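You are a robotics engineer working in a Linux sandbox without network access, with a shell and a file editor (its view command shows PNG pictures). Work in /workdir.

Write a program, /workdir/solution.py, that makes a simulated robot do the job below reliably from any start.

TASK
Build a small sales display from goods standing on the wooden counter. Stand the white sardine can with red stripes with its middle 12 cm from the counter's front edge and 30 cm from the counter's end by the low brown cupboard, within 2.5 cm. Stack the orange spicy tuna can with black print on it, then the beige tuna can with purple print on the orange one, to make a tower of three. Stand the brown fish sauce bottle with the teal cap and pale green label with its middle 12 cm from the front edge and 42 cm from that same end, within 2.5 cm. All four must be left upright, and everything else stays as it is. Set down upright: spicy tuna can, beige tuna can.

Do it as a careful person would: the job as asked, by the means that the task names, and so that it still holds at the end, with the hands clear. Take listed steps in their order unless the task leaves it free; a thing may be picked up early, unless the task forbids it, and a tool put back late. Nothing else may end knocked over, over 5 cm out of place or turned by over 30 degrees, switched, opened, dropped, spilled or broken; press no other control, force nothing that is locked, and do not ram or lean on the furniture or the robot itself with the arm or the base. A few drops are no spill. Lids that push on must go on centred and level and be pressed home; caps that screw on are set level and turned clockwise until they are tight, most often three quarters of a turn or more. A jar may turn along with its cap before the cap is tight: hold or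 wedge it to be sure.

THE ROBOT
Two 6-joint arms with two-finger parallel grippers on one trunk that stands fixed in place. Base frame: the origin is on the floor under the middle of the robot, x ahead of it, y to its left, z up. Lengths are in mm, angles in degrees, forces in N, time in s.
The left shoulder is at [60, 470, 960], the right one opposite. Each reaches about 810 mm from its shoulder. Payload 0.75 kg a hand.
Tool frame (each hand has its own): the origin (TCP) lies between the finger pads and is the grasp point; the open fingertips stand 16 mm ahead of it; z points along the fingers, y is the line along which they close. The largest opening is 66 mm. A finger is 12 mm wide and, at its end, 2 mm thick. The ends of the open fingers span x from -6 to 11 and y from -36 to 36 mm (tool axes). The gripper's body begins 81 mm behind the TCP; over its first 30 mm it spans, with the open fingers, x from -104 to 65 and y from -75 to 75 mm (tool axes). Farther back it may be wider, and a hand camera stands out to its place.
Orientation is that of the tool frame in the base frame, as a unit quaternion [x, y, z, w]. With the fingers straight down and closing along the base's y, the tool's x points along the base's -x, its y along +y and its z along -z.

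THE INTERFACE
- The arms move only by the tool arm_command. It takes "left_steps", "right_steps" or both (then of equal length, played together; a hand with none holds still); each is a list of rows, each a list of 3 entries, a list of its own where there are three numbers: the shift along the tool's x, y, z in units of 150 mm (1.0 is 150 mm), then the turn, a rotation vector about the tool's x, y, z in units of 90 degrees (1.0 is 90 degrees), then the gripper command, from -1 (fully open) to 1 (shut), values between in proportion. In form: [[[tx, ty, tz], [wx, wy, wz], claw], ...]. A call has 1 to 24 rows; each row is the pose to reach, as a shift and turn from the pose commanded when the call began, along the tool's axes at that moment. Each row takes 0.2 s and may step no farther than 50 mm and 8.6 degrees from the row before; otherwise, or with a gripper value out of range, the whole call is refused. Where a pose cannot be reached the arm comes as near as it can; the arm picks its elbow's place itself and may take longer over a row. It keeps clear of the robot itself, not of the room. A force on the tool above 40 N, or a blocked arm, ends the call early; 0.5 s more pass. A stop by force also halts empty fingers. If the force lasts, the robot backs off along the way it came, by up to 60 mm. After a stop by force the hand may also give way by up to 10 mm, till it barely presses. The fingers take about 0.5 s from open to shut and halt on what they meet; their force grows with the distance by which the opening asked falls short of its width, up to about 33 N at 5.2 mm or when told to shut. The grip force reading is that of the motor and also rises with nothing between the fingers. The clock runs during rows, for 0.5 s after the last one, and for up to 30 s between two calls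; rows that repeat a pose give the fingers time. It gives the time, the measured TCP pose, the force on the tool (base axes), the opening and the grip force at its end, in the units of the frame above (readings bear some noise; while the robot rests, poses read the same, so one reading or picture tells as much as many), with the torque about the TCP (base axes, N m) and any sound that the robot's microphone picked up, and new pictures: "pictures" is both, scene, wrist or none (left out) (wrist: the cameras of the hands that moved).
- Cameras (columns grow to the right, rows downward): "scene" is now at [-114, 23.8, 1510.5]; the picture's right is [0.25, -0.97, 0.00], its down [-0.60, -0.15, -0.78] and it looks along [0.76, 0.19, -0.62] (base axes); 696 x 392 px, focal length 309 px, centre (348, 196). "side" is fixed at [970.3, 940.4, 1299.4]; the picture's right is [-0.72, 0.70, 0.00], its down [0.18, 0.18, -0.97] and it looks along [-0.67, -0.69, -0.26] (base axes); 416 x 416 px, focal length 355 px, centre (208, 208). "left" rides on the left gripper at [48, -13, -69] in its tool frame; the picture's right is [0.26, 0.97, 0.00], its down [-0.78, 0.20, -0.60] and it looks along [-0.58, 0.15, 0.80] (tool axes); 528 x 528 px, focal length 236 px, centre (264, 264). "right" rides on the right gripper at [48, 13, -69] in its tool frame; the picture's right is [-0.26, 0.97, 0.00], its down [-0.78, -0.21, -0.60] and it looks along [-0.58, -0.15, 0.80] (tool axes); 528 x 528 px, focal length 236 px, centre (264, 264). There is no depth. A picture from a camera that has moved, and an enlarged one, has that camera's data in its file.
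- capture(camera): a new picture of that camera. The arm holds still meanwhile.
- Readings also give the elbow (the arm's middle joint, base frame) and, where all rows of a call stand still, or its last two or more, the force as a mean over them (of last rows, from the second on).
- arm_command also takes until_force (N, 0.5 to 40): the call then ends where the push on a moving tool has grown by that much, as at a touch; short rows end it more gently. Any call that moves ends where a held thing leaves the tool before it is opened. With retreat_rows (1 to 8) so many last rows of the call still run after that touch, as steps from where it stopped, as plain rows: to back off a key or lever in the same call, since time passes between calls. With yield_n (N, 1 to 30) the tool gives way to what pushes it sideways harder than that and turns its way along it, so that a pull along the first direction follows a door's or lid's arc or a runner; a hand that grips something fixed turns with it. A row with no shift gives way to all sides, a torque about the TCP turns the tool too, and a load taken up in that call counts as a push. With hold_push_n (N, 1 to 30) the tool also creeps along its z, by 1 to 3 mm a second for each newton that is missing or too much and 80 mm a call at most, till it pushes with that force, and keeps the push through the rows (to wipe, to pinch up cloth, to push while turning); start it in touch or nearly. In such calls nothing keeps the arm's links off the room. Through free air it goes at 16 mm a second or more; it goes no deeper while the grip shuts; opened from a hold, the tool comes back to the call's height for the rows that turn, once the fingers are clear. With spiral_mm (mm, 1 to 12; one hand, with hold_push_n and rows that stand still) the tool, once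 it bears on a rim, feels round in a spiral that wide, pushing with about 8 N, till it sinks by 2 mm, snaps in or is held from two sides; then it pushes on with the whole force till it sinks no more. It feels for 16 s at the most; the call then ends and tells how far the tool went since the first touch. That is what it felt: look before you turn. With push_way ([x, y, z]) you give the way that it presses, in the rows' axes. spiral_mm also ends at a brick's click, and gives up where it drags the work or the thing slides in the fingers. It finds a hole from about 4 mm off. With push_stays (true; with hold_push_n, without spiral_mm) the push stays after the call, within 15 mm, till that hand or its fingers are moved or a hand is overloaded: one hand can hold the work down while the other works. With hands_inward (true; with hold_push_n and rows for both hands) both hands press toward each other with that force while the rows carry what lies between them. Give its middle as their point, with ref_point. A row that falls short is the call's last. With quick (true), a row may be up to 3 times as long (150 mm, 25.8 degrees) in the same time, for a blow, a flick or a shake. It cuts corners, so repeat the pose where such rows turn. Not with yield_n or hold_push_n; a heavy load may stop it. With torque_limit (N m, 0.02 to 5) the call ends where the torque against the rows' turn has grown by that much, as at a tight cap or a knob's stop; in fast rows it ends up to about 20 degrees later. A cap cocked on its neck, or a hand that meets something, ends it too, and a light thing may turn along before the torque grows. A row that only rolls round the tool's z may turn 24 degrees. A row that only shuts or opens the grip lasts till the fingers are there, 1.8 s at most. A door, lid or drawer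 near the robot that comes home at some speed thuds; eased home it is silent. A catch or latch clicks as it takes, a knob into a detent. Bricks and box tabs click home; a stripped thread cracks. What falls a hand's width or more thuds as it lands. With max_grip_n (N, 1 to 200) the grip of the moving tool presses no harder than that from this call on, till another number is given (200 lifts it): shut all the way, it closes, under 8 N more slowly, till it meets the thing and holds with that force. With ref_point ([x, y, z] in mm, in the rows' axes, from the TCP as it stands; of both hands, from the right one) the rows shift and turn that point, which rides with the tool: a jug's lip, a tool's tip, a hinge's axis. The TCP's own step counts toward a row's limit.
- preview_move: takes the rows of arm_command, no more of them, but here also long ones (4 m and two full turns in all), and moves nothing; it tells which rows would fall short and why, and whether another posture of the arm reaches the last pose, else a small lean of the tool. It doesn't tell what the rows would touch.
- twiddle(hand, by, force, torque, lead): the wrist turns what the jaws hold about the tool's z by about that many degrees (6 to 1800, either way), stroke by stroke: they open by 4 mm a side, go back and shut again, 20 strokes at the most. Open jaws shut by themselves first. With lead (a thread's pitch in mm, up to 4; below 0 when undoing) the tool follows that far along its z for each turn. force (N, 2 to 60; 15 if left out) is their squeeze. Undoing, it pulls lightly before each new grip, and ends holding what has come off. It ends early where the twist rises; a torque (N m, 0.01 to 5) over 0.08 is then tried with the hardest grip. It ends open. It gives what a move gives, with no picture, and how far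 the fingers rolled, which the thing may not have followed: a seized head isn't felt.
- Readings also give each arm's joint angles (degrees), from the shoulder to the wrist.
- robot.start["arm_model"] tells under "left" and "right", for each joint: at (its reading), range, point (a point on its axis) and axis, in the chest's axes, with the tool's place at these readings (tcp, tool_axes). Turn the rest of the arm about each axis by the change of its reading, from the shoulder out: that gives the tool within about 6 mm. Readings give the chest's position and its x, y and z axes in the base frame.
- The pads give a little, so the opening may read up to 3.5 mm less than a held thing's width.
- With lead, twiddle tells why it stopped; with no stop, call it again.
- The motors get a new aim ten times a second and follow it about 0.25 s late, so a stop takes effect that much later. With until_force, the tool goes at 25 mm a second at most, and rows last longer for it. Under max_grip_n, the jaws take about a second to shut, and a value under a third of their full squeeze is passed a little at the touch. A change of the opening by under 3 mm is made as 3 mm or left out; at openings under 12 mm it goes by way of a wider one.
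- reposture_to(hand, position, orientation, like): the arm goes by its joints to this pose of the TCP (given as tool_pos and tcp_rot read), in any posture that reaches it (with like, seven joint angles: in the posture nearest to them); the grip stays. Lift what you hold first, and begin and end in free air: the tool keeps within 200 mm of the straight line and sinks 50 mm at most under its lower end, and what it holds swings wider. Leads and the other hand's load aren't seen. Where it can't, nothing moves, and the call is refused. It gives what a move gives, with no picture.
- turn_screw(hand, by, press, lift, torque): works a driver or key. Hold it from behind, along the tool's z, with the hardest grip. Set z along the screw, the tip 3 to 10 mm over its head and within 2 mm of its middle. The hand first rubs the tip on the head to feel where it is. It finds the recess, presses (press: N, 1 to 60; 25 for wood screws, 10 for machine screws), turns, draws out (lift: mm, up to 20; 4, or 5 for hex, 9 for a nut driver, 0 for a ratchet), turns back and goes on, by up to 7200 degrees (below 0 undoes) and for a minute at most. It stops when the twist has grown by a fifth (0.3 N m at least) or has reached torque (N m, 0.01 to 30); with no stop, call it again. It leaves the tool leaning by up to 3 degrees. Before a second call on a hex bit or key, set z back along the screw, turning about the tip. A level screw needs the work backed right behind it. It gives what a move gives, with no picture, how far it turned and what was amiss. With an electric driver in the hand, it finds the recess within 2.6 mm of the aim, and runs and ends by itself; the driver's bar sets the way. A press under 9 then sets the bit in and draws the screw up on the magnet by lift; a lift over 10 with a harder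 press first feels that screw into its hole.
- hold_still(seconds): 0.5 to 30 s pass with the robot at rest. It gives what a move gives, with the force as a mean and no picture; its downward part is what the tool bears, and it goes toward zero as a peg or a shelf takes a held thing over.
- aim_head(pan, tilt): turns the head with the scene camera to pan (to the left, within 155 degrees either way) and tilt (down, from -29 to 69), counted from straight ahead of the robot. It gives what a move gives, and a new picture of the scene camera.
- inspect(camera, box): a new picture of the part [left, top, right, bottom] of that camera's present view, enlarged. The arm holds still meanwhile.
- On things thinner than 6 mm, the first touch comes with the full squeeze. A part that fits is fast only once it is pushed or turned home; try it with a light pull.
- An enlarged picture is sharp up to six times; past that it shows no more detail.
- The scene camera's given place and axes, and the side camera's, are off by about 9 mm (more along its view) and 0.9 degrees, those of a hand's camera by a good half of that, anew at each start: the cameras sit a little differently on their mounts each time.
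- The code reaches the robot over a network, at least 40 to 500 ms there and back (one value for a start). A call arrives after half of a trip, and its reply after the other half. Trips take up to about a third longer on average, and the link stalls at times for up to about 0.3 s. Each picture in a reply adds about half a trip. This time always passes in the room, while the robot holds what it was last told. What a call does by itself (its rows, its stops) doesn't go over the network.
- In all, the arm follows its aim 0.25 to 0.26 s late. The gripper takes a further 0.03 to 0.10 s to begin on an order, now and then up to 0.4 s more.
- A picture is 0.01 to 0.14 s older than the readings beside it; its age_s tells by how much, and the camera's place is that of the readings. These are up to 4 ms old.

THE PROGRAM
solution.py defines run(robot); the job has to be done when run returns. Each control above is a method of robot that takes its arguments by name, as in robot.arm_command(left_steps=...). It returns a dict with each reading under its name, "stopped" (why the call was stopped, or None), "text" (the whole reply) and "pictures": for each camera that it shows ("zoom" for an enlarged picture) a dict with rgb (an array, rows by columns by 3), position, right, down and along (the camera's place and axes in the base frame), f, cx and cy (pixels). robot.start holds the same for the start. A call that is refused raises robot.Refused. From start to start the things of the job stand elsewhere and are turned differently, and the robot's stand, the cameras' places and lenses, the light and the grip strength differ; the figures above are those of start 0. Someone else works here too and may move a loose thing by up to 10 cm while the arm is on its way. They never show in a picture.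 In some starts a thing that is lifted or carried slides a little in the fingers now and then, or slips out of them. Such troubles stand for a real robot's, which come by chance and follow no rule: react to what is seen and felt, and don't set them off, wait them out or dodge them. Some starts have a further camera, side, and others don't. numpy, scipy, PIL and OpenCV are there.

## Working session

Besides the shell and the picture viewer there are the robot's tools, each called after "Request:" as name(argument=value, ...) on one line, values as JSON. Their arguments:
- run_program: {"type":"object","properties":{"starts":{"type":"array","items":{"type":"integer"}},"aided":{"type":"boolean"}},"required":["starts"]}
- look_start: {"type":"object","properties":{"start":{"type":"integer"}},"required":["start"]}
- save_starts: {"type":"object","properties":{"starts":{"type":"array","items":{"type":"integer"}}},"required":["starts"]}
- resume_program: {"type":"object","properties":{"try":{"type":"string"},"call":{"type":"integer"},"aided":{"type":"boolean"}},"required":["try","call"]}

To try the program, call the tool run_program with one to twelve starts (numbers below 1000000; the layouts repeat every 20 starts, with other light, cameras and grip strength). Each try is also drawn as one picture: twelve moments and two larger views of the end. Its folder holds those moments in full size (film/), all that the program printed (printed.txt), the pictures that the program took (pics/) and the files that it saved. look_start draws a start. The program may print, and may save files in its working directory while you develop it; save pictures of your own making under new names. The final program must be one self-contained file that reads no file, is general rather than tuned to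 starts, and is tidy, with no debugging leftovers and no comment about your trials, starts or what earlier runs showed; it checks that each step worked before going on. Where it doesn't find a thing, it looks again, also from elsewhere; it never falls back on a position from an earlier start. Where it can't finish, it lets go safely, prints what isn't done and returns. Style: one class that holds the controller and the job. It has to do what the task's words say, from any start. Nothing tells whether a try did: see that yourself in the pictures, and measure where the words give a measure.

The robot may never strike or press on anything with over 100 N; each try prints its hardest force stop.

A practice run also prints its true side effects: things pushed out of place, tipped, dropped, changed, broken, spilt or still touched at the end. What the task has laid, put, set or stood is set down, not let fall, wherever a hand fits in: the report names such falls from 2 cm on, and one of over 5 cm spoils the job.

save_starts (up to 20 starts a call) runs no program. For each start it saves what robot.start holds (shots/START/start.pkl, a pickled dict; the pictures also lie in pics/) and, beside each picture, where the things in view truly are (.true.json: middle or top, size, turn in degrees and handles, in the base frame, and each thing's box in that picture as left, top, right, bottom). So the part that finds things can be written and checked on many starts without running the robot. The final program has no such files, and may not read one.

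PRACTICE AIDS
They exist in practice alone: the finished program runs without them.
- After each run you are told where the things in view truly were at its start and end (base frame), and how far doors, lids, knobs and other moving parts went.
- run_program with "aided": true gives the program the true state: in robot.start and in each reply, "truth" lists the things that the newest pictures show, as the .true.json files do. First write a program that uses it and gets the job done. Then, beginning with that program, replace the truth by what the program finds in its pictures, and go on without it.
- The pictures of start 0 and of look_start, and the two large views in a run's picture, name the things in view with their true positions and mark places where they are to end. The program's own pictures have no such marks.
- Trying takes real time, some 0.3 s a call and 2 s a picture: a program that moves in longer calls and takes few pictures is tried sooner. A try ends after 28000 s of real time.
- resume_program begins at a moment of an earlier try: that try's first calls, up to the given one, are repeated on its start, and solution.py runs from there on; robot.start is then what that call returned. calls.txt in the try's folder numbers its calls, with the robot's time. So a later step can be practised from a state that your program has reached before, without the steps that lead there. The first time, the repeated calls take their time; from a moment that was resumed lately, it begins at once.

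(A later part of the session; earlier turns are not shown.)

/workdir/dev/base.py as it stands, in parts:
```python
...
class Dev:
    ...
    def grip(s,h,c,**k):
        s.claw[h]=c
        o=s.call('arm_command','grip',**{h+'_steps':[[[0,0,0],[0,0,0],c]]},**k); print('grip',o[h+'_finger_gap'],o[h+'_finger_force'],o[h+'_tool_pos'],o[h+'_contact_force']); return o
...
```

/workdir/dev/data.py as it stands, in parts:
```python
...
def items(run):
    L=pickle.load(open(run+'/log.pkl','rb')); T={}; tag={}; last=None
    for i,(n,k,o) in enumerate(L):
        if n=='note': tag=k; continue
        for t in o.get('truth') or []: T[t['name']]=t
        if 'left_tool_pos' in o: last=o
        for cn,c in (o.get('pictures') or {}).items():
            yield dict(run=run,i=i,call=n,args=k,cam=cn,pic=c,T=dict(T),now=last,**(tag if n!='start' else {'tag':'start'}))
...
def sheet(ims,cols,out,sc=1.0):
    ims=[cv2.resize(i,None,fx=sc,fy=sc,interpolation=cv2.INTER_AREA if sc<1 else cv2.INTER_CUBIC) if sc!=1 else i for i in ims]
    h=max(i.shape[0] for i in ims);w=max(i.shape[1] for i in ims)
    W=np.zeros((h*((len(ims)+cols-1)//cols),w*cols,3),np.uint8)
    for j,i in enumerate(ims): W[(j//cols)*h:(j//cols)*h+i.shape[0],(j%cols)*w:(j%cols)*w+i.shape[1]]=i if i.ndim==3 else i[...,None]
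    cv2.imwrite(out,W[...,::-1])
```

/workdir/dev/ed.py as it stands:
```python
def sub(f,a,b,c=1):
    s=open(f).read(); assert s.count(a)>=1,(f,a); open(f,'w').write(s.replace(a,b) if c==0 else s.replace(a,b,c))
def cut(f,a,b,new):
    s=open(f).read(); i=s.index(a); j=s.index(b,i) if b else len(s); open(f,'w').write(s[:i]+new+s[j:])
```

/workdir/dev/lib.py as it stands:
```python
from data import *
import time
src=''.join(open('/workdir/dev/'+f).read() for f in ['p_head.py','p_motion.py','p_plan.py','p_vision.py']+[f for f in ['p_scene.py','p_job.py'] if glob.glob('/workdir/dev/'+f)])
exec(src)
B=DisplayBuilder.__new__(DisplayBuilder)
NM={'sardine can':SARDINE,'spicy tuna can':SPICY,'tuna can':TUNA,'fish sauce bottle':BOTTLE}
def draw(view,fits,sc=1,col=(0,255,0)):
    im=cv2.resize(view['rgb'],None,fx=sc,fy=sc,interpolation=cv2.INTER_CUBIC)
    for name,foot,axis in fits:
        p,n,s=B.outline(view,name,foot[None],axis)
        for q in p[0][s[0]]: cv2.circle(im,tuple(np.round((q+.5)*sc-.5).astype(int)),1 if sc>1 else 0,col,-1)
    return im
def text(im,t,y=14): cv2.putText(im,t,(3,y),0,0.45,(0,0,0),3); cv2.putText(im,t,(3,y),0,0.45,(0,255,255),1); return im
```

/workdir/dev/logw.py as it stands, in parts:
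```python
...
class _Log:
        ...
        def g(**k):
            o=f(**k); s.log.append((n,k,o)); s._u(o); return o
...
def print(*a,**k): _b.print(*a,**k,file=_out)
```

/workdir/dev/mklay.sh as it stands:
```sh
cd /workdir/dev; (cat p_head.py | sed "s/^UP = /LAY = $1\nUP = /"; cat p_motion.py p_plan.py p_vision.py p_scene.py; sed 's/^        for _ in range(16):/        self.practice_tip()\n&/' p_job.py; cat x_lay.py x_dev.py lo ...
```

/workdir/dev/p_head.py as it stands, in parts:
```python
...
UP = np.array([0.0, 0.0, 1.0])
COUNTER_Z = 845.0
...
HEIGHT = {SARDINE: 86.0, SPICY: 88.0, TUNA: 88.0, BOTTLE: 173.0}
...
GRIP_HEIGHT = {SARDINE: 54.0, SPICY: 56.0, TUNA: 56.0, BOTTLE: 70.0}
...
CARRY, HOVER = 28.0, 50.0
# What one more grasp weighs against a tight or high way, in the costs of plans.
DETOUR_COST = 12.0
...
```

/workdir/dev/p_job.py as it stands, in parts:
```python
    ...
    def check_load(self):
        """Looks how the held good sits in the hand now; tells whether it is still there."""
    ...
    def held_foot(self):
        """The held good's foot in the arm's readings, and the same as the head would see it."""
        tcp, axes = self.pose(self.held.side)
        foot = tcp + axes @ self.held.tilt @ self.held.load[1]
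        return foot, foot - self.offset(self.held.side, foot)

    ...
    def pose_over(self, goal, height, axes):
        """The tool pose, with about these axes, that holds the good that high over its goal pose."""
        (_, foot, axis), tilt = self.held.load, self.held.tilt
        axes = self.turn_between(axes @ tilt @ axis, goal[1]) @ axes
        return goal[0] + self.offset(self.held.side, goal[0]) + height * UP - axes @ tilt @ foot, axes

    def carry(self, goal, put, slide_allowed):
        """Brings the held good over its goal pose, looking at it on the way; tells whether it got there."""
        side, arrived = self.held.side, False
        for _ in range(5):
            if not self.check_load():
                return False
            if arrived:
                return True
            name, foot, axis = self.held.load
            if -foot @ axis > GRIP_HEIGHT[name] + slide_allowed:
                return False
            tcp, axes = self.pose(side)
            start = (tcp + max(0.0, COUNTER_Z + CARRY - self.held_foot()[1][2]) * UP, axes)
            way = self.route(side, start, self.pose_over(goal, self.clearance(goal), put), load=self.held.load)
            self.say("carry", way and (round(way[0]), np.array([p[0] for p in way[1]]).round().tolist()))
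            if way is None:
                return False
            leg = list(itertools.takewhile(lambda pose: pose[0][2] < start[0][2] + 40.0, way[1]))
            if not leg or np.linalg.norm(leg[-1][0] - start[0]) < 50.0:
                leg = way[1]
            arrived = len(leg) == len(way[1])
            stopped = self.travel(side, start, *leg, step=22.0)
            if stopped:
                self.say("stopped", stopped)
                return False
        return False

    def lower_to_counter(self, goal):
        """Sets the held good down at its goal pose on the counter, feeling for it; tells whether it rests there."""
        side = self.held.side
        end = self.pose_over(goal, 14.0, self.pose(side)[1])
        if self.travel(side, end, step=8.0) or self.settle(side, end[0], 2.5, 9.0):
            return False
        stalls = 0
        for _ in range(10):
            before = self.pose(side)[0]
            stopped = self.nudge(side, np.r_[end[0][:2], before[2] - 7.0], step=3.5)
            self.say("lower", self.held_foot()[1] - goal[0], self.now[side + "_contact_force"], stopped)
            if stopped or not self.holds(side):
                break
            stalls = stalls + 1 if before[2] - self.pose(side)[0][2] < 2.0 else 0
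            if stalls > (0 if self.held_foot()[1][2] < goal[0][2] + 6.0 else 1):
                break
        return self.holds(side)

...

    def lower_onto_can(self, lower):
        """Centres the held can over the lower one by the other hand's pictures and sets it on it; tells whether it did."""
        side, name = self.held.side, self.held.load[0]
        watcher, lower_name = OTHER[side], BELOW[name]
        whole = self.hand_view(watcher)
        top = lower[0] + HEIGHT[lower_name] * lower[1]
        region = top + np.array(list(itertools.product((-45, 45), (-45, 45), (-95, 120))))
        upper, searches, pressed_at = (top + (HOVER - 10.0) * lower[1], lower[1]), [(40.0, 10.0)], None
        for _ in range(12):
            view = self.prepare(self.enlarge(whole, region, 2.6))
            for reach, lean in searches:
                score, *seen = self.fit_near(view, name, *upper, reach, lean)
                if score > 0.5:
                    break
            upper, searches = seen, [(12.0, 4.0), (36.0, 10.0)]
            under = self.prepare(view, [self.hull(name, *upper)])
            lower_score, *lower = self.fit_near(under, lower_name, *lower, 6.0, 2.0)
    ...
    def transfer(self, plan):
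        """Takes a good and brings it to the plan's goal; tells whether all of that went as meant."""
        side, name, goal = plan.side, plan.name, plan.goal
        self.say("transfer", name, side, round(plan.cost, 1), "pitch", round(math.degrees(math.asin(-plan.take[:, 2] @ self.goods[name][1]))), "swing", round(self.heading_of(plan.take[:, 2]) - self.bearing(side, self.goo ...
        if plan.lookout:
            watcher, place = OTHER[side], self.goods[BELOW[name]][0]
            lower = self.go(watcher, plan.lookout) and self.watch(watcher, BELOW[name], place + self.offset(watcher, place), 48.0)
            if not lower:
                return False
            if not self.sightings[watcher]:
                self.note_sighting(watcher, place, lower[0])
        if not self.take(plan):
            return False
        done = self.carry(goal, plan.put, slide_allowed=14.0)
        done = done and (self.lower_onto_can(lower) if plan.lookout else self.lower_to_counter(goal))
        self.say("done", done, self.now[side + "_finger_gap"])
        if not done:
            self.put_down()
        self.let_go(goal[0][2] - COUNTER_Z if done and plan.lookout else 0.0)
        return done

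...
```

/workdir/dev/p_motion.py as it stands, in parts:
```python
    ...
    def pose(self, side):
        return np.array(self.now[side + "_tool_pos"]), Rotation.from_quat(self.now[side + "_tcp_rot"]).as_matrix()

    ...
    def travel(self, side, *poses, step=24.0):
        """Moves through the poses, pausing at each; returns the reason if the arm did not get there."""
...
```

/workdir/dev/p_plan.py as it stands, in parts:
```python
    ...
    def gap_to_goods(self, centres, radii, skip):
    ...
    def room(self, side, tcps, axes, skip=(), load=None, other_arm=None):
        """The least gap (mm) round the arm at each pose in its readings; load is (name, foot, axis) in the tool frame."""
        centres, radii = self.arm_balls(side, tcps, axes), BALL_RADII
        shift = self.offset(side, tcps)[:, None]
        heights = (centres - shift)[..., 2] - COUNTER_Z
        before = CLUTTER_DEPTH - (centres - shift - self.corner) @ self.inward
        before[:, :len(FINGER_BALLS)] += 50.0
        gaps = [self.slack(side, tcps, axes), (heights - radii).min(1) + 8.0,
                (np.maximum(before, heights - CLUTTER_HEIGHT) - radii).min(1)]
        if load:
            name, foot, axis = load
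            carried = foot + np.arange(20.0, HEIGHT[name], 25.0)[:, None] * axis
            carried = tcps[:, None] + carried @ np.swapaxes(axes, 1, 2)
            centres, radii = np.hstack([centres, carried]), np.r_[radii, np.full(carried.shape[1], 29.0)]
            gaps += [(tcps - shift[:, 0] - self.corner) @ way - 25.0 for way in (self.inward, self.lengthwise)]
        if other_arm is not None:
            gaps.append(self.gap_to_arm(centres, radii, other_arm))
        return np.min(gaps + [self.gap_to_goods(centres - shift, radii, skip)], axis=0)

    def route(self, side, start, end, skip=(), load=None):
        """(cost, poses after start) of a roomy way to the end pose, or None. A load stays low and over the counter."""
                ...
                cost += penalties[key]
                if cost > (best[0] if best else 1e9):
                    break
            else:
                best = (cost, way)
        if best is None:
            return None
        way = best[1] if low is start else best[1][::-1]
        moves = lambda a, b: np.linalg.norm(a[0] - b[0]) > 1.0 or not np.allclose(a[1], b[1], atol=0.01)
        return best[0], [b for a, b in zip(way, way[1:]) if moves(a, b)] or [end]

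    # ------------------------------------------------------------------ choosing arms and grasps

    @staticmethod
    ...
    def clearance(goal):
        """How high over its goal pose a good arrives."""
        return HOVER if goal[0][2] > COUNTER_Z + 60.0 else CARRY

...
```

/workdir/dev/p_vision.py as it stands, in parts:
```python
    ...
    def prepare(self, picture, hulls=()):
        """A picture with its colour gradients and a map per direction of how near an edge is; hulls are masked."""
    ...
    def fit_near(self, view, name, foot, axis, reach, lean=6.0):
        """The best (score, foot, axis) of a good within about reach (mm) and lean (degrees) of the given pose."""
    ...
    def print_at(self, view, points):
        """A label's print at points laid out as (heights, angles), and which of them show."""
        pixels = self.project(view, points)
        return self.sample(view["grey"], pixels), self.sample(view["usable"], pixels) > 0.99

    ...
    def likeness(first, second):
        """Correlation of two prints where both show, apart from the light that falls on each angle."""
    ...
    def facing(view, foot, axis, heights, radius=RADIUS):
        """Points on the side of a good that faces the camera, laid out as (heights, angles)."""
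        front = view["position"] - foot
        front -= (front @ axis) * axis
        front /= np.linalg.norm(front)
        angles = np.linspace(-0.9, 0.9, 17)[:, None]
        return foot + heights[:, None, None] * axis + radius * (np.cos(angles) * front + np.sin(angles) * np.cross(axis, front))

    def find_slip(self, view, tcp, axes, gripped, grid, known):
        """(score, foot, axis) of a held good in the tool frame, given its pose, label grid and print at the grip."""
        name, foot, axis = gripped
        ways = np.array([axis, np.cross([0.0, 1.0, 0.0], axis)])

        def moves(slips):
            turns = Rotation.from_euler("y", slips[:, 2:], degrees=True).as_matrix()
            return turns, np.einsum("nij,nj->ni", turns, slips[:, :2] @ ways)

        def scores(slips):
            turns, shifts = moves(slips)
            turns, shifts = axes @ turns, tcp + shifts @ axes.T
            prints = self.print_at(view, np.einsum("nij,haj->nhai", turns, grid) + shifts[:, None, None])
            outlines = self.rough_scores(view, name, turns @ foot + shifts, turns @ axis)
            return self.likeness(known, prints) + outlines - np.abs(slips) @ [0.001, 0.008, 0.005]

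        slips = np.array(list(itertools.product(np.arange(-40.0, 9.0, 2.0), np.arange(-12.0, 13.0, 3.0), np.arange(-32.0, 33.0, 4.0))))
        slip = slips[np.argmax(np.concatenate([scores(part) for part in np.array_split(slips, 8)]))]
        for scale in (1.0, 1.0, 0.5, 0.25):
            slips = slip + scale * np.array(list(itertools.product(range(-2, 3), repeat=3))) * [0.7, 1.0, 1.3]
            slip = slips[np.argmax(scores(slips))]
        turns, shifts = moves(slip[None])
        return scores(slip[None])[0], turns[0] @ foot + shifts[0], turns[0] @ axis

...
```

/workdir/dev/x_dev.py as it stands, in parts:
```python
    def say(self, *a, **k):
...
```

```bash
cd /workdir/dev && sed -n 56,82p ../runs/012_start0/out.txt | cut -c1-200; python3 show.py 012_start0 'grip|load|stack' /tmp/a.png 3 0.9 90 103
```

```text
121 #81 state beige [ 91.3 488.2  27. ] spicy [ 81.4 128.2   0. ] sardi [114.9 307.4   0. ] fish  [155.1 605.8   0. ]
121 #81 transfer spicy tuna can left 6.7 pitch 55 swing -1 0 to [114.9 307.4  86. ] [0. 0. 1.]
128 #82 go right 391 None
128 #83 watch sardine can 0.62 [508.8  43.3 863.6] [ 5.3 -0.9]
131 #84 go left 206 None
131 #85 look left spicy tuna can 150.0 0.63 miss [ 20.4  14.3 184.9] lean [-1.4 -2.8 -0.1] jump [12.  16.6 -9.6]
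134 #87 look left spicy tuna can 75.0 0.69 miss [ -3.7 -10.7  66.1] lean [ 0.2 -3.3 -0.1] jump [-8.6 -8.   8.6]
136 #89 look left spicy tuna can 36.0 0.71 miss [-5.   0.4 34.6] lean [ 0.5 -3.2 -0.1] jump [ 0.6 -2.   1. ]
138 #91 look left spicy tuna can 0.0 0.71 miss [-2.6  0.7 -2.8] lean [ 0.1 -2.8 -0.1] jump [-0.1 -1.6  1.3]
140 #93 grip 53.0 32.4 0.37 [29.8 -0.5 42.6] [-33.9   0.4 -46.2]
142 #95 load 1.44 grip 52.3 swing [-0.5  0.   0.4] 53.0
142 #95 carry (795, [[492.0, 38.0, 1027.0]])
146 #97 load 0.43 grip 95.8 swing [ 2.2  0.  -1.5] 54.1
146 #99 stack 0.41 0.37 miss [ -4.8 -10.2 -12.1] lean [-6.  0.] gap 9.3 [-18.1, 20.0, -10.3]
146 #99 done False 54.1
146 #100 load 0.34 grip 48.3 swing [0. 0. 0.] 54.1
146 #100 carry (952, [[507.0, 163.0, 919.0]])
152 #102 load 0.44 grip 95.8 swing [ 1.9  0.  -1.4] 53.9
163 #107 go left 298 None
167 #108 go right 384 None
167 #109 head beige tuna can 0.8 [ 456.9 -140.9  881.4] [ 0.8  0.6 -0. ] True [14.9 -6.6]
167 #110 head sardine can 0.69 [492.7  36.6 844.6] [-0. -0.  1.] True [-7.2 15.5]
167 #111 head spicy tuna can 0.81 [513.5 157.4 842.9] [-0. -0.  1.] True [ 29.4 -17.7]
167 #112 head fish sauce bottle 0.61 [ 526.5 -258.9  847.2] [ 0. -0.  1.] True [-66.7  33.9]
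167 #112 state beige [ 91.3 488.3  27. ] sardi [115.5 309.2   0. ] spicy [133.7 188.9   0. ] fish  [155.1 605.7   0. ]
167 #112 transfer spicy tuna can left 8.1 pitch 45 swing -15 0 to [115.5 309.2  86. ] [0. 0. 1.]
173 #113 go right 384 None
6
```

View /tmp/a.png

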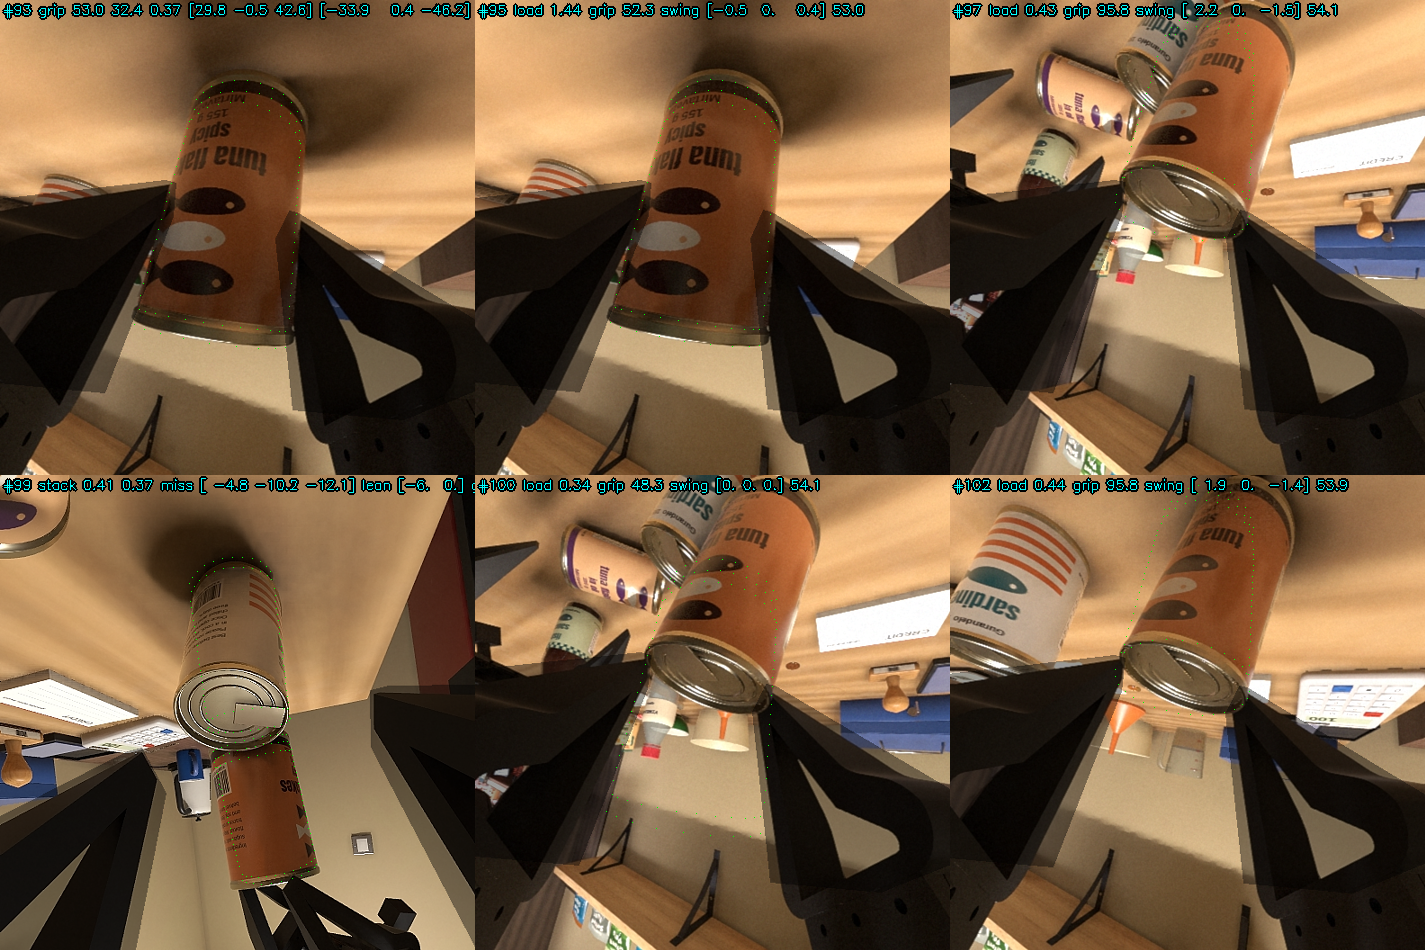

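```bash
cd /workdir/dev && cat > slipset.py <<'E'
from lib import *
import pickle,re
out=[]
for run in sorted(glob.glob('/workdir/runs/*_start*')):
    try: L=pickle.load(open(run+'/log.pkl','rb'))
    except Exception as e: continue
    pic=None; n=-1; now=None; g=None; cam=None
    for c,k,o in L:
        if c!='note':
            n+=1
            if 'left_tool_pos' in o: now=o
            for cn,p in (o.get('pictures') or {}).items(): pic=p; cam=cn
        elif k['tag'] in('grip','load') and 'cam' in k:
            v={'rgb':pic['rgb']}; v.update(k['cam']); v['usable']=k['usable']
            B.now=now; tcp,axes=B.pose(cam)
            if k['tag']=='grip': g=(v,tcp,axes,k['fit']); g0=None
            else:
                w=k['text'].split(); sc,gr=float(w[1]),float(w[3])
                g0=g0 or -(g[3][1]-g[1])@g[3][2]
                if sc<0.9 or abs(gr-g0)>8 or np.random.rand()<0.04:
                    out.append((run.split('/')[-1],n,g,(v,tcp,axes),sc,gr,g0,w[-1]))
pickle.dump(out,open('/tmp/sl.pkl','wb'))
print(len(out))
E
python3 slipset.py; cat > t_slip.py <<'E'
from lib import *
from multiprocessing import Pool
D=pickle.load(open('/tmp/sl.pkl','rb'))
def prep(v):
    B.blot=lambda p,h: ~v['usable']
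    return B.prepare(dict(v,fingers=[]))
def one(d):
    r,n,(gv,gt,ga,(name,foot,axis)),(v,tcp,axes),sc,gr,g0,gap=d
    gv=prep(gv); v=prep(v)
    grid=B.facing(gv,foot,axis,np.arange(2.0,min(HEIGHT[name],92.0)-1.0,2.0))
    load=(name,ga.T@(foot-gt),ga.T@axis)
    s,f,a=B.find_slip(v,tcp,axes,load,(grid-gt)@ga,B.print_at(gv,grid))
    s2,f2,a2=B.fit_near(v,name,tcp+axes@f,axes@a,5.0,7.0)
    f2,a2=axes.T@(f2-tcp),axes.T@a2
    im=draw(v,[(name,tcp+axes@f,axes@a)],sc=1); v['rgb']=im; im=draw(v,[(name,tcp+axes@f2,axes@a2)],sc=1,col=(255,0,255))
    return f'{r} #{n} {name[:5]} g0 {g0:.0f} old {sc} {gr} gap {gap} | new {s:.2f} {-f@a:.1f} | ref {s2:.2f} {-f2@a2:.1f} df {np.round(f2-f)} da {np.degrees(np.linalg.norm(a2-a)):.0f}',text(im,f'{r} #{n}')
R=Pool(8).map(one,D)
for t,_ in R: print(t)
pickle.dump(R,open('/tmp/slr.pkl','wb'))
E
sed -i 's/np.arange(-40.0, 9.0, 2.0)/np.arange(-48.0, 9.0, 2.0)/' p_vision.py; OMP_NUM_THREADS=1 python3 t_slip.py
```

```text
Traceback (most recent call last):
  File "/workdir/dev/slipset.py", line 18, in <module>
    w=k['text'].split(); sc,gr=float(w[1]),float(w[3])
                                           ~~~~~^^^^^^
ValueError: could not convert string to float: '['
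Traceback (most recent call last):
  File "/workdir/dev/t_slip.py", line 3, in <module>
    D=pickle.load(open('/tmp/sl.pkl','rb'))
                  ~~~~^^^^^^^^^^^^^^^^^^^^
FileNotFoundError: [Errno 2] No such file or directory: '/tmp/sl.pkl'
```

```bash
cd /workdir/dev && sed -i "s/w=k\['text'\].split(); sc,gr/w=k['text'].split()\n                if w[2]!='grip': continue\n                sc,gr/" slipset.py && python3 slipset.py && OMP_NUM_THREADS=1 python3 t_slip.py; nproc
```

```text
2Traceback (most recent call last):
  File "/workdir/dev/slipset.py", line 21, in <module>
    g0=g0 or -(g[3][1]-g[1])@g[3][2]
       ^^
NameError: name 'g0' is not defined. Did you mean: 'g'?
```

```bash
cd /workdir/dev && sed -i "s/if w\[2\]!='grip': continue/if w[2]!='grip' or g is None: continue/" slipset.py && python3 slipset.py && OMP_NUM_THREADS=1 python3 t_slip.py
```

```text
25
009_start0 #140 fish  g0 67 old 1.46 67.0 gap 51.8 | new 1.45 67.0 | ref 0.62 67.0 df [-0. -0.  0.] da 0
009_start0 #142 fish  g0 67 old 0.78 69.2 gap 49.9 | new 0.64 70.1 | ref 0.63 69.7 df [-1. -2.  1.] da 2
009_start10 #30 sardi g0 53 old 1.11 89.2 gap 52.5 | new 1.13 89.1 | ref 0.76 88.3 df [-0.  1. -1.] da 1
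009_start4 #118 beige g0 55 old 1.58 54.1 gap 52.2 | new 1.58 54.1 | ref 0.73 54.2 df [0. 0. 0.] da 0
009_start7 #30 sardi g0 55 old 1.06 89.8 gap 52.3 | new 1.08 89.8 | ref 0.71 87.8 df [-0. -1. -2.] da 1
009_start7 #90 beige g0 56 old 0.82 81.9 gap 53.0 | new 0.84 81.3 | ref 0.60 81.9 df [ 1. -0. -0.] da 1
010_start23 #41 sardi g0 54 old 1.42 73.1 gap 52.9 | new 1.42 73.1 | ref 0.71 73.4 df [ 0. -0.  0.] da 0
010_start23 #167 fish  g0 69 old 0.88 106.5 gap 50.5 | new 0.88 106.5 | ref 0.45 105.2 df [ 1. -9. -6.] da 5
010_start26 #116 beige g0 53 old 1.23 53.2 gap 53.3 | new 1.23 53.2 | ref 0.69 53.0 df [-0. -0.  0.] da 1
010_start28 #62 spicy g0 57 old 1.49 56.7 gap 53.0 | new 1.49 56.7 | ref 0.69 56.7 df [ 1.  1. -1.] da 1
010_start28 #97 beige g0 52 old 1.49 51.5 gap 53.0 | new 1.49 51.5 | ref 0.72 51.6 df [ 0. -0. -0.] da 0
010_start35 #116 beige g0 52 old 1.18 60.9 gap 53.1 | new 1.18 60.9 | ref 0.71 60.8 df [-0. -0.  0.] da 1
010_start36 #31 sardi g0 52 old 0.88 89.5 gap 52.4 | new 0.88 89.5 | ref 0.64 91.3 df [2. 3. 0.] da 2
010_start36 #117 fish  g0 66 old 1.19 95.3 gap 50.8 | new 1.19 95.3 | ref 0.68 95.4 df [ 1.  0. -1.] da 1
010_start36 #171 beige g0 58 old 1.52 82.1 gap 53.0 | new 1.52 82.1 | ref 0.80 81.6 df [-0.  0. -1.] da 1
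011_start18 #88 spicy g0 55 old 1.37 55.3 gap 53.0 | new 1.37 55.3 | ref 0.68 57.0 df [0. 0. 2.] da 1
011_start18 #116 spicy g0 55 old 1.14 65.5 gap 53.0 | new 1.14 65.5 | ref 0.67 65.5 df [ 1.  0. -0.] da 1
011_start5 #94 sardi g0 52 old 0.6 82.8 gap 53.6 | new 0.60 82.8 | ref 0.67 83.8 df [ 1. -2.  0.] da 3
012_start0 #97 spicy g0 52 old 0.43 95.8 gap 54.1 | new 0.46 98.0 | ref 0.20 102.7 df [2. 8. 5.] da 6
012_start0 #100 spicy g0 52 old 0.34 48.3 gap 54.1 | new 0.45 97.4 | ref 0.22 103.1 df [ 2. 10.  6.] da 7
012_start0 #102 spicy g0 52 old 0.44 95.8 gap 53.9 | new 0.48 99.9 | ref 0.21 103.6 df [ 1. 10.  3.] da 8
012_start12 #80 spicy g0 54 old 1.62 54.1 gap 52.9 | new 1.62 54.1 | ref 0.74 54.3 df [ 0. -0.  0.] da 1
012_start15 #30 sardi g0 55 old 1.37 54.9 gap 53.2 | new 1.37 54.9 | ref 0.56 55.0 df [-0. -0.  0.] da 1
012_start18 #54 sardi g0 56 old 1.4 81.0 gap 53.3 | new 1.40 81.0 | ref 0.66 75.0 df [-0. -1. -6.] da 1
012_start7 #208 beige g0 58 old 1.6 57.8 gap 52.3 | new 1.60 57.8 | ref 0.79 57.9 df [0. 0. 0.] da 0
```

```bash
cd /workdir/dev && python3 - <<'E'
from ed import *
cut('p_vision.py','        ways = np.array([axis, np.cross([0.0, 1.0, 0.0], axis)])','        def scores(slips)','''        ways = np.array([axis, np.cross([0.0, 1.0, 0.0], axis), [0.0, 1.0, 0.0]])

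        def moves(slips):
            turns = Rotation.from_rotvec(slips[:, 2:] @ ways[1:], degrees=True).as_matrix()
            return turns, np.einsum("nij,nj->ni", turns, slips[:, :2] @ ways[:2])

''')
cut('p_vision.py','            return self.likeness(known, prints) + outlines','        turns, shifts = moves(slip[None])','''            return self.likeness(known, prints) + outlines - np.abs(slips) @ [0.001, 0.008, 0.004, 0.005]

        def best(*ranges):
            slips = np.array(list(itertools.product(*ranges)), float)
            return slips[np.argmax(np.concatenate([scores(part) for part in np.array_split(slips, 1 + len(slips) // 500)]))]

        slip = best(range(-48, 9, 2), range(-12, 13, 3), [0], range(-32, 33, 4))
        if scores(slip[None])[0] < 0.8:
            slip = best(range(-48, -23, 2), range(-9, 10, 3), range(-18, 19, 6), range(-16, 17, 4)) if slip[0] < -23 else slip
        for scale in (1.0, 1.0, 0.5, 0.25):
            slip = best(*(slip[:, None] + scale * np.outer([0.7, 1.0, 1.3, 1.3], range(-2, 3))))
''')
sub('t_slip.py',"| new {s:.2f} {-f@a:.1f} |","| new {s:.2f} {-f@a:.1f} {np.round(np.degrees(a-load[2]))} |")
E
time OMP_NUM_THREADS=1 python3 t_slip.py; python3 - <<'E'
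import sys; sys.path.insert(0,'/workdir/dev')
from lib import *
R=pickle.load(open('/tmp/slr.pkl','rb'))
sheet([im for t,im in R if '012_start0' in t],3,'/tmp/a.png')
E
```

```text
009_start0 #140 fish  g0 67 old 1.46 67.0 gap 51.8 | new 1.45 67.0 [ 0.  0. -0.] | ref 0.62 67.0 df [-0. -0.  0.] da 0
009_start0 #142 fish  g0 67 old 0.78 69.2 gap 49.9 | new 0.88 68.7 [0. 3. 0.] | ref 0.53 69.1 df [ 1.  1. -1.] da 1
009_start10 #30 sardi g0 53 old 1.11 89.2 gap 52.5 | new 1.13 89.1 [-3.  0.  2.] | ref 0.76 88.3 df [-0.  1. -1.] da 1
009_start4 #118 beige g0 55 old 1.58 54.1 gap 52.2 | new 1.59 54.1 [ 0. -0.  0.] | ref 0.73 54.2 df [ 0. -0.  0.] da 0
009_start7 #30 sardi g0 55 old 1.06 89.8 gap 52.3 | new 1.11 88.6 [ 0.  1. -0.] | ref 0.71 87.8 df [-0.  0. -1.] da 0
009_start7 #90 beige g0 56 old 0.82 81.9 gap 53.0 | new 0.84 81.0 [ 2.  1. -3.] | ref 0.56 81.8 df [ 2.  0. -1.] da 2
010_start23 #41 sardi g0 54 old 1.42 73.1 gap 52.9 | new 1.42 73.1 [0. 0. 0.] | ref 0.71 73.4 df [ 0. -0.  0.] da 0
010_start23 #167 fish  g0 69 old 0.88 106.5 gap 50.5 | new 1.08 106.8 [-1.  2.  2.] | ref 0.43 105.8 df [-0. -2. -2.] da 1
010_start26 #116 beige g0 53 old 1.23 53.2 gap 53.3 | new 1.23 53.2 [0. 0. 0.] | ref 0.69 53.0 df [-0. -0.  0.] da 1
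010_start28 #62 spicy g0 57 old 1.49 56.7 gap 53.0 | new 1.49 56.9 [-1.  0.  0.] | ref 0.69 56.7 df [ 1.  1. -1.] da 1
010_start28 #97 beige g0 52 old 1.49 51.5 gap 53.0 | new 1.49 51.5 [0. 0. 0.] | ref 0.72 51.6 df [ 0. -0. -0.] da 0
010_start35 #116 beige g0 52 old 1.18 60.9 gap 53.1 | new 1.18 60.9 [ 1.  0. -1.] | ref 0.71 60.8 df [-0. -0.  0.] da 1
010_start36 #31 sardi g0 52 old 0.88 89.5 gap 52.4 | new 0.97 90.7 [-1. -1.  1.] | ref 0.62 90.4 df [ 1.  0. -2.] da 1
010_start36 #117 fish  g0 66 old 1.19 95.3 gap 50.8 | new 1.27 95.4 [-0. -1.  1.] | ref 0.68 95.4 df [ 1. -1. -1.] da 1
010_start36 #171 beige g0 58 old 1.52 82.1 gap 53.0 | new 1.55 82.0 [-1. -0.  0.] | ref 0.80 81.6 df [-0. -0. -0.] da 1
011_start18 #88 spicy g0 55 old 1.37 55.3 gap 53.0 | new 1.37 55.3 [-1.  0.  0.] | ref 0.68 57.0 df [0. 0. 2.] da 1
011_start18 #116 spicy g0 55 old 1.14 65.5 gap 53.0 | new 1.18 65.6 [ 1. -1. -1.] | ref 0.78 62.8 df [ 0.  0. -3.] da 1
011_start5 #94 sardi g0 52 old 0.6 82.8 gap 53.6 | new 0.87 82.5 [ 1.  2. -1.] | ref 0.64 83.0 df [ 0. -0.  1.] da 1
012_start0 #97 spicy g0 52 old 0.43 95.8 gap 54.1 | new 1.06 99.1 [-2. -9.  2.] | ref 0.50 98.9 df [ 2.  2. -2.] da 5
012_start0 #100 spicy g0 52 old 0.34 48.3 gap 54.1 | new 1.07 98.0 [-1. -9.  2.] | ref 0.64 97.8 df [ 2.  2. -2.] da 3
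012_start0 #102 spicy g0 52 old 0.44 95.8 gap 53.9 | new 1.00 98.8 [-1. -9.  2.] | ref 0.68 98.6 df [ 2.  2. -2.] da 3
012_start12 #80 spicy g0 54 old 1.62 54.1 gap 52.9 | new 1.62 54.1 [0. 0. 0.] | ref 0.74 54.3 df [ 0. -0.  0.] da 1
012_start15 #30 sardi g0 55 old 1.37 54.9 gap 53.2 | new 1.37 54.9 [-1. -0.  0.] | ref 0.56 55.0 df [-0. -1.  0.] da 1
012_start18 #54 sardi g0 56 old 1.4 81.0 gap 53.3 | new 1.40 81.0 [0. 0. 0.] | ref 0.66 75.0 df [-0. -1. -6.] da 1
012_start7 #208 beige g0 58 old 1.6 57.8 gap 52.3 | new 1.60 57.8 [0. 0. 0.] | ref 0.79 57.9 df [0. 0. 0.] da 0
real	0m18.338s
user	0m34.670s
sys	0m1.088s
```

View /tmp/a.png

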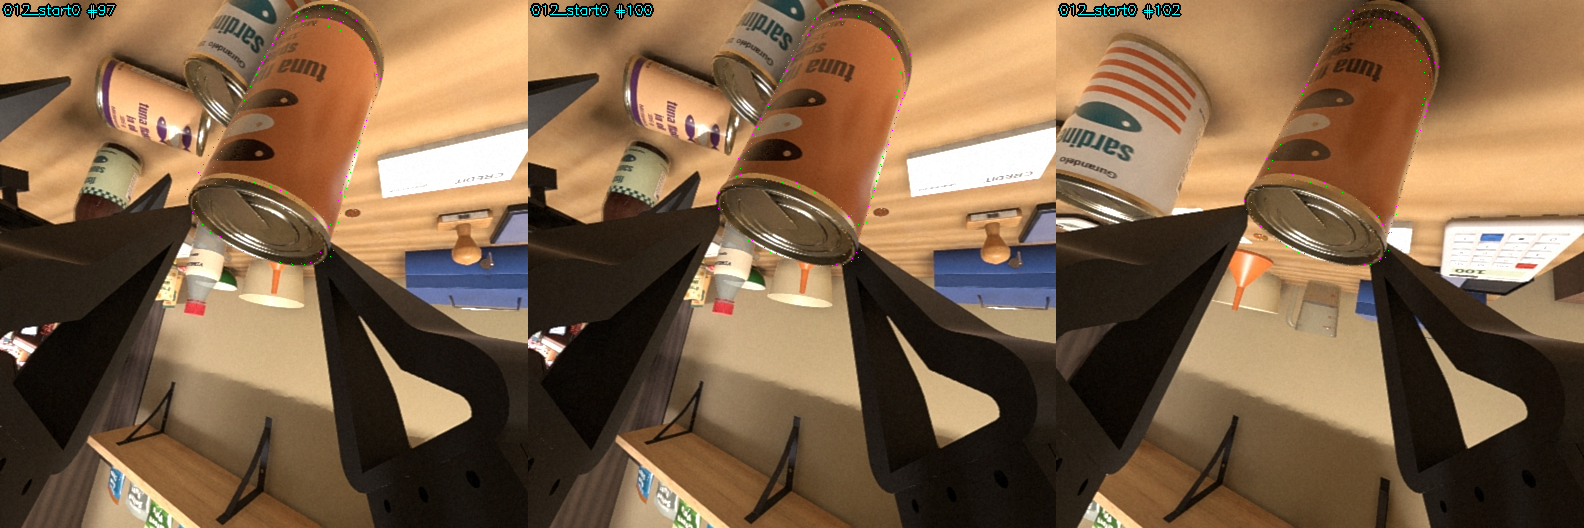

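```bash
cd /workdir/dev && python3 - <<'E'
import pickle
L=pickle.load(open('/workdir/runs/012_start0/log.pkl','rb'))
n=-1
for c,k,o in L:
    if c!='note':
        n+=1
        if 92<=n<=104: print(n,c,len(k.get('left_steps',[])),o.get('t'),o.get('left_tool_pos'),o.get('left_finger_gap'),o.get('left_contact_force'),o.get('stopped'),[ (t['name'],t['centre'],t['tilt']) for t in o.get('truth') or [] if t['name'] in('spicy tuna can','sardine can')], o.get('sound'))
E
```

```text
92 arm_command 7 140.5 [461.3, 214.8, 893.0] 53.0 [-7.0, 5.4, 2.9] None [('sardine can', [493.0, 44.0, 888.0], 0), ('spicy tuna can', [460.0, 222.0, 889.0], 0)] None
93 capture 0 None None None None None [('sardine can', [493.0, 44.0, 888.0], 0), ('spicy tuna can', [460.0, 222.0, 889.0], 0)] None
94 arm_command 4 142.2 [458.8, 215.2, 912.3] 53.0 [-0.7, 1.2, -13.5] None [('sardine can', [493.0, 44.0, 888.0], 0), ('spicy tuna can', [457.0, 221.0, 909.0], 1)] None
95 capture 0 None None None None None [('sardine can', [493.0, 44.0, 888.0], 0), ('spicy tuna can', [457.0, 221.0, 909.0], 1)] None
96 arm_command 13 146.2 [492.3, 38.6, 1027.9] 54.1 [-18.1, 20.0, -10.3] None [('sardine can', [492.0, 19.0, 896.0], 29), ('spicy tuna can', [494.0, 48.0, 980.0], 12)] None
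97 capture 0 None None None None None [('sardine can', [492.0, 19.0, 896.0], 29), ('spicy tuna can', [494.0, 48.0, 980.0], 12)] None
98 capture 0 None None None None None [('sardine can', [492.0, 19.0, 896.0], 29), ('spicy tuna can', [495.0, 48.0, 981.0], 12)] None
99 inspect 0 None None None None None [('sardine can', [492.0, 19.0, 896.0], 29), ('spicy tuna can', [495.0, 48.0, 981.0], 12)] None
100 capture 0 None None None None None [('sardine can', [492.0, 19.0, 896.0], 29), ('spicy tuna can', [495.0, 48.0, 981.0], 12)] None
101 arm_command 11 152.3 [507.2, 153.0, 940.9] 53.9 [7.4, -9.4, 5.3] None [('sardine can', [493.0, 42.0, 888.0], 0), ('spicy tuna can', [510.0, 163.0, 893.0], 10)] None
102 capture 0 None None None None None [('sardine can', [493.0, 42.0, 888.0], 0), ('spicy tuna can', [509.0, 163.0, 893.0], 10)] None
103 arm_command 6 154.9 [515.3, 151.6, 939.3] 53.8 [-13.7, 11.4, 21.4] None [('sardine can', [493.0, 42.0, 888.0], 0), ('spicy tuna can', [514.0, 163.0, 892.0], 9)] None
104 arm_command 4 156.7 [513.0, 155.7, 908.1] 65.4 [0.2, 1.8, 4.0] None [('sardine can', [493.0, 42.0, 888.0], 0), ('spicy tuna can', [511.0, 162.0, 889.0], 0)] None
```

```bash
cd /workdir/dev && python3 - <<'E'
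from ed import *
sub('p_vision.py','''        if scores(slip[None])[0] < 0.8:
            slip = best(range(-48, -23, 2), range(-9, 10, 3), range(-18, 19, 6), range(-16, 17, 4)) if slip[0] < -23 else slip
''','''        if scores(slip[None])[0] < 0.8:
            hanging = best(range(-48, -23, 2), range(-9, 10, 3), range(-18, 19, 6), range(-16, 17, 4))
            slip = max(slip, hanging, key=lambda slip: scores(slip[None])[0])
''')
sub('p_vision.py','''        """(score, foot, axis) of a held good in the tool frame, given its pose, label grid and print at the grip."""
''','''        """(score, foot, axis) of a held good in the tool frame, given its pose, label grid and print at the grip.

        A slip is a shift along and across the good, a lean towards a finger and a swing between the pads.
        """
''')
sub('p_plan.py','''            gaps += [(tcps - shift[:, 0] - self.corner) @ way - 25.0 for way in (self.inward, self.lengthwise)]
''','''            gaps += [(tcps - shift[:, 0] - self.corner) @ way - 25.0 for way in (self.inward, self.lengthwise)]
            gaps.append(self.gap_to_goods(tcps[:, None] - shift - LOWEST_HANG * UP, 15.0, skip))
''')
sub('p_head.py','# What one more grasp','# How far under the TCP a good may still need room when it has slid in the fingers.\nLOWEST_HANG = 80.0\n# What one more grasp')
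cut('p_plan.py','        moves = lambda a, b:','\n    # ------------------------------------------------------------------ choosing','''        apart = lambda a, b: np.linalg.norm(a[0] - b[0]) > 8.0 or not np.allclose(a[1], b[1], atol=0.01)
        return best[0], [b for a, b in zip(way, way[1:]) if apart(a, b) and apart(b, end)] + [end]
''')
cut('p_job.py','    def carry(self','    def lower_to_counter','''    def carry(self, goal, put, slide_allowed):
        """Brings the held good over its goal pose, looking at it after each leg; tells whether it got there."""
        side, legs, planned_foot = self.held.side, None, None
        for _ in range(10):
            if not self.check_load():
                return False
            if legs == []:
                return True
            name, foot, axis = self.held.load
            if -foot @ axis > GRIP_HEIGHT[name] + slide_allowed:
                return False
            lift = []
            if legs is None or np.linalg.norm(foot - planned_foot) > 6.0:
                tcp, axes = self.pose(side)
                start = (tcp + max(0.0, COUNTER_Z + CARRY - self.held_foot()[1][2]) * UP, axes)
                way = self.route(side, start, self.pose_over(goal, self.clearance(goal), put), load=self.held.load)
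                self.say("carry", way and (round(way[0]), np.array([p[0] for p in way[1]]).round().tolist()))
                if way is None:
                    return False
                lift, legs, planned_foot = [start], way[1], foot
            stopped = self.travel(side, *lift, legs.pop(0), step=22.0)
            if stopped:
                self.say("stopped", stopped)
                return False
        return False

''')
sub('p_job.py','def lower_onto_can(self, lower):','def lower_onto_can(self, goal, lower):')
sub('p_job.py','self.lower_onto_can(lower)','self.lower_onto_can(goal, lower)')
sub('p_job.py','''        upper, searches, pressed_at = (top + (HOVER - 10.0) * lower[1], lower[1]), [(40.0, 10.0)], None
''','''        upper = (top + (self.held_foot()[1] - goal[0])[2] * lower[1], lower[1])
        searches, pressed_at = [(40.0, 10.0)], None
''')
E
grep -h " lower " ../runs/0{09,10,11,12}_*/out.txt | python3 -c "
import sys,re,numpy as np
A=[]
for l in sys.stdin:
    m=re.findall(r'\[(.*?)\]',l); A.append([float(m[0].split()[2]),float(m[1].split(',')[2])])
A=np.array(A); print(len(A))
for lo,hi in((-20,0),(0,3),(3,6),(6,10),(10,30)):
    a=A[(A[:,0]>lo)&(A[:,0]<=hi)]; print(lo,hi,len(a),np.percentile(a[:,1],[5,50,95,100]))
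"; sed -n 1,60p simplan2.py
```

```text
283
-20 0 80 [-1.12   4.8   11.005 13.6  ]
0 3 86 [-0.95   3.75   9.275 13.6  ]
3 6 48 [-3.18   1.7   11.575 27.6  ]
6 10 42 [-3.28   2.15  14.625 20.1  ]
10 30 27 [-2.29  1.4   5.68  8.6 ]
# random perturbations of the layouts and arm offsets
from simplan import *
import multiprocessing as mp
def one(seed):
    rng=np.random.default_rng(seed); s=seed%20; b=layout(s); t=time.time(); line=[]
    if len(b.goods)<4: return f'{seed} missing'
    for side in SHOULDER: b.sightings[side]=[(UP,np.clip(rng.normal(0,11,3),-24,24))]
    if seed>=40:
        n=list(HEIGHT)[rng.integers(4)]
        for _ in range(50):
            a=rng.uniform(0,6.28); p=b.goods[n][0]+rng.uniform(50,100)*np.array([np.cos(a),np.sin(a),0])
            inw=(p-b.corner)@b.inward
            if 32<inw<255 and all(np.linalg.norm(p-b.goods[o][0])>66 for o in b.goods if o!=n): b.goods[n]=(p,UP); break
    if seed>=1000:
        b=layout(s); k=rng.integers(4); n=list(HEIGHT)[k]
        for o in list(HEIGHT)[:k]: b.goods[o]=(b.goal_of(o),UP)
        for _ in range(200):
            ax=b.level(rng.uniform(0,360)); mid=(b.goods[n][0] if rng.random()<.5 else b.counter_point(120.,300.))+np.r_[rng.normal(0,70,2),27]
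            if 30<(mid-b.corner)@b.inward and b.is_free(n,(mid-44*ax,ax)): b.goods[n]=(mid-44*ax,ax); line.append(f'LYING {n[:3]} {b.heading_of(ax):.0f}'); break
    st=' '.join(f'{n[:3]}{((b.goods[n][0]-b.corner)[:2]*[1,-1]).round()}' for n in HEIGHT)
    for _ in range(10):
        name=next((n for n in HEIGHT if not b.in_place(n)),None)
        if not name: break
        p=b.next_plan(name)
        if p:
            aside=p.name in BELOW and BELOW[p.name] not in b.goods or not np.allclose(p.goal[0],b.goal_of(p.name))
            line.append(f'{p.name[:3]} {p.side[0]} c{p.cost:.0f}'+(' ASIDE%s'%(((p.goal[0]-b.corner)[:2]*[1,-1]).round())+('LY' if p.goal[1][2]<.5 else '') if aside else '')); b.goods[p.name]=p.goal
        else: line.append(name[:5]+' NONE '+st+f' x0={b.corner[0]}'); b.goods[name]=(b.goal_of(name),UP)
    else: line.append('LOOP')
    return f'{seed} '+' | '.join(line)+f' {time.time()-t:.0f}s'
if __name__=='__main__':
    seeds=range(int(sys.argv[1]),int(sys.argv[2])) if len(sys.argv)==3 else map(int,sys.argv[1].split(','))
    with mp.Pool(mp.cpu_count()) as P:
        for r in P.imap(one,seeds): print(r,flush=True)
```

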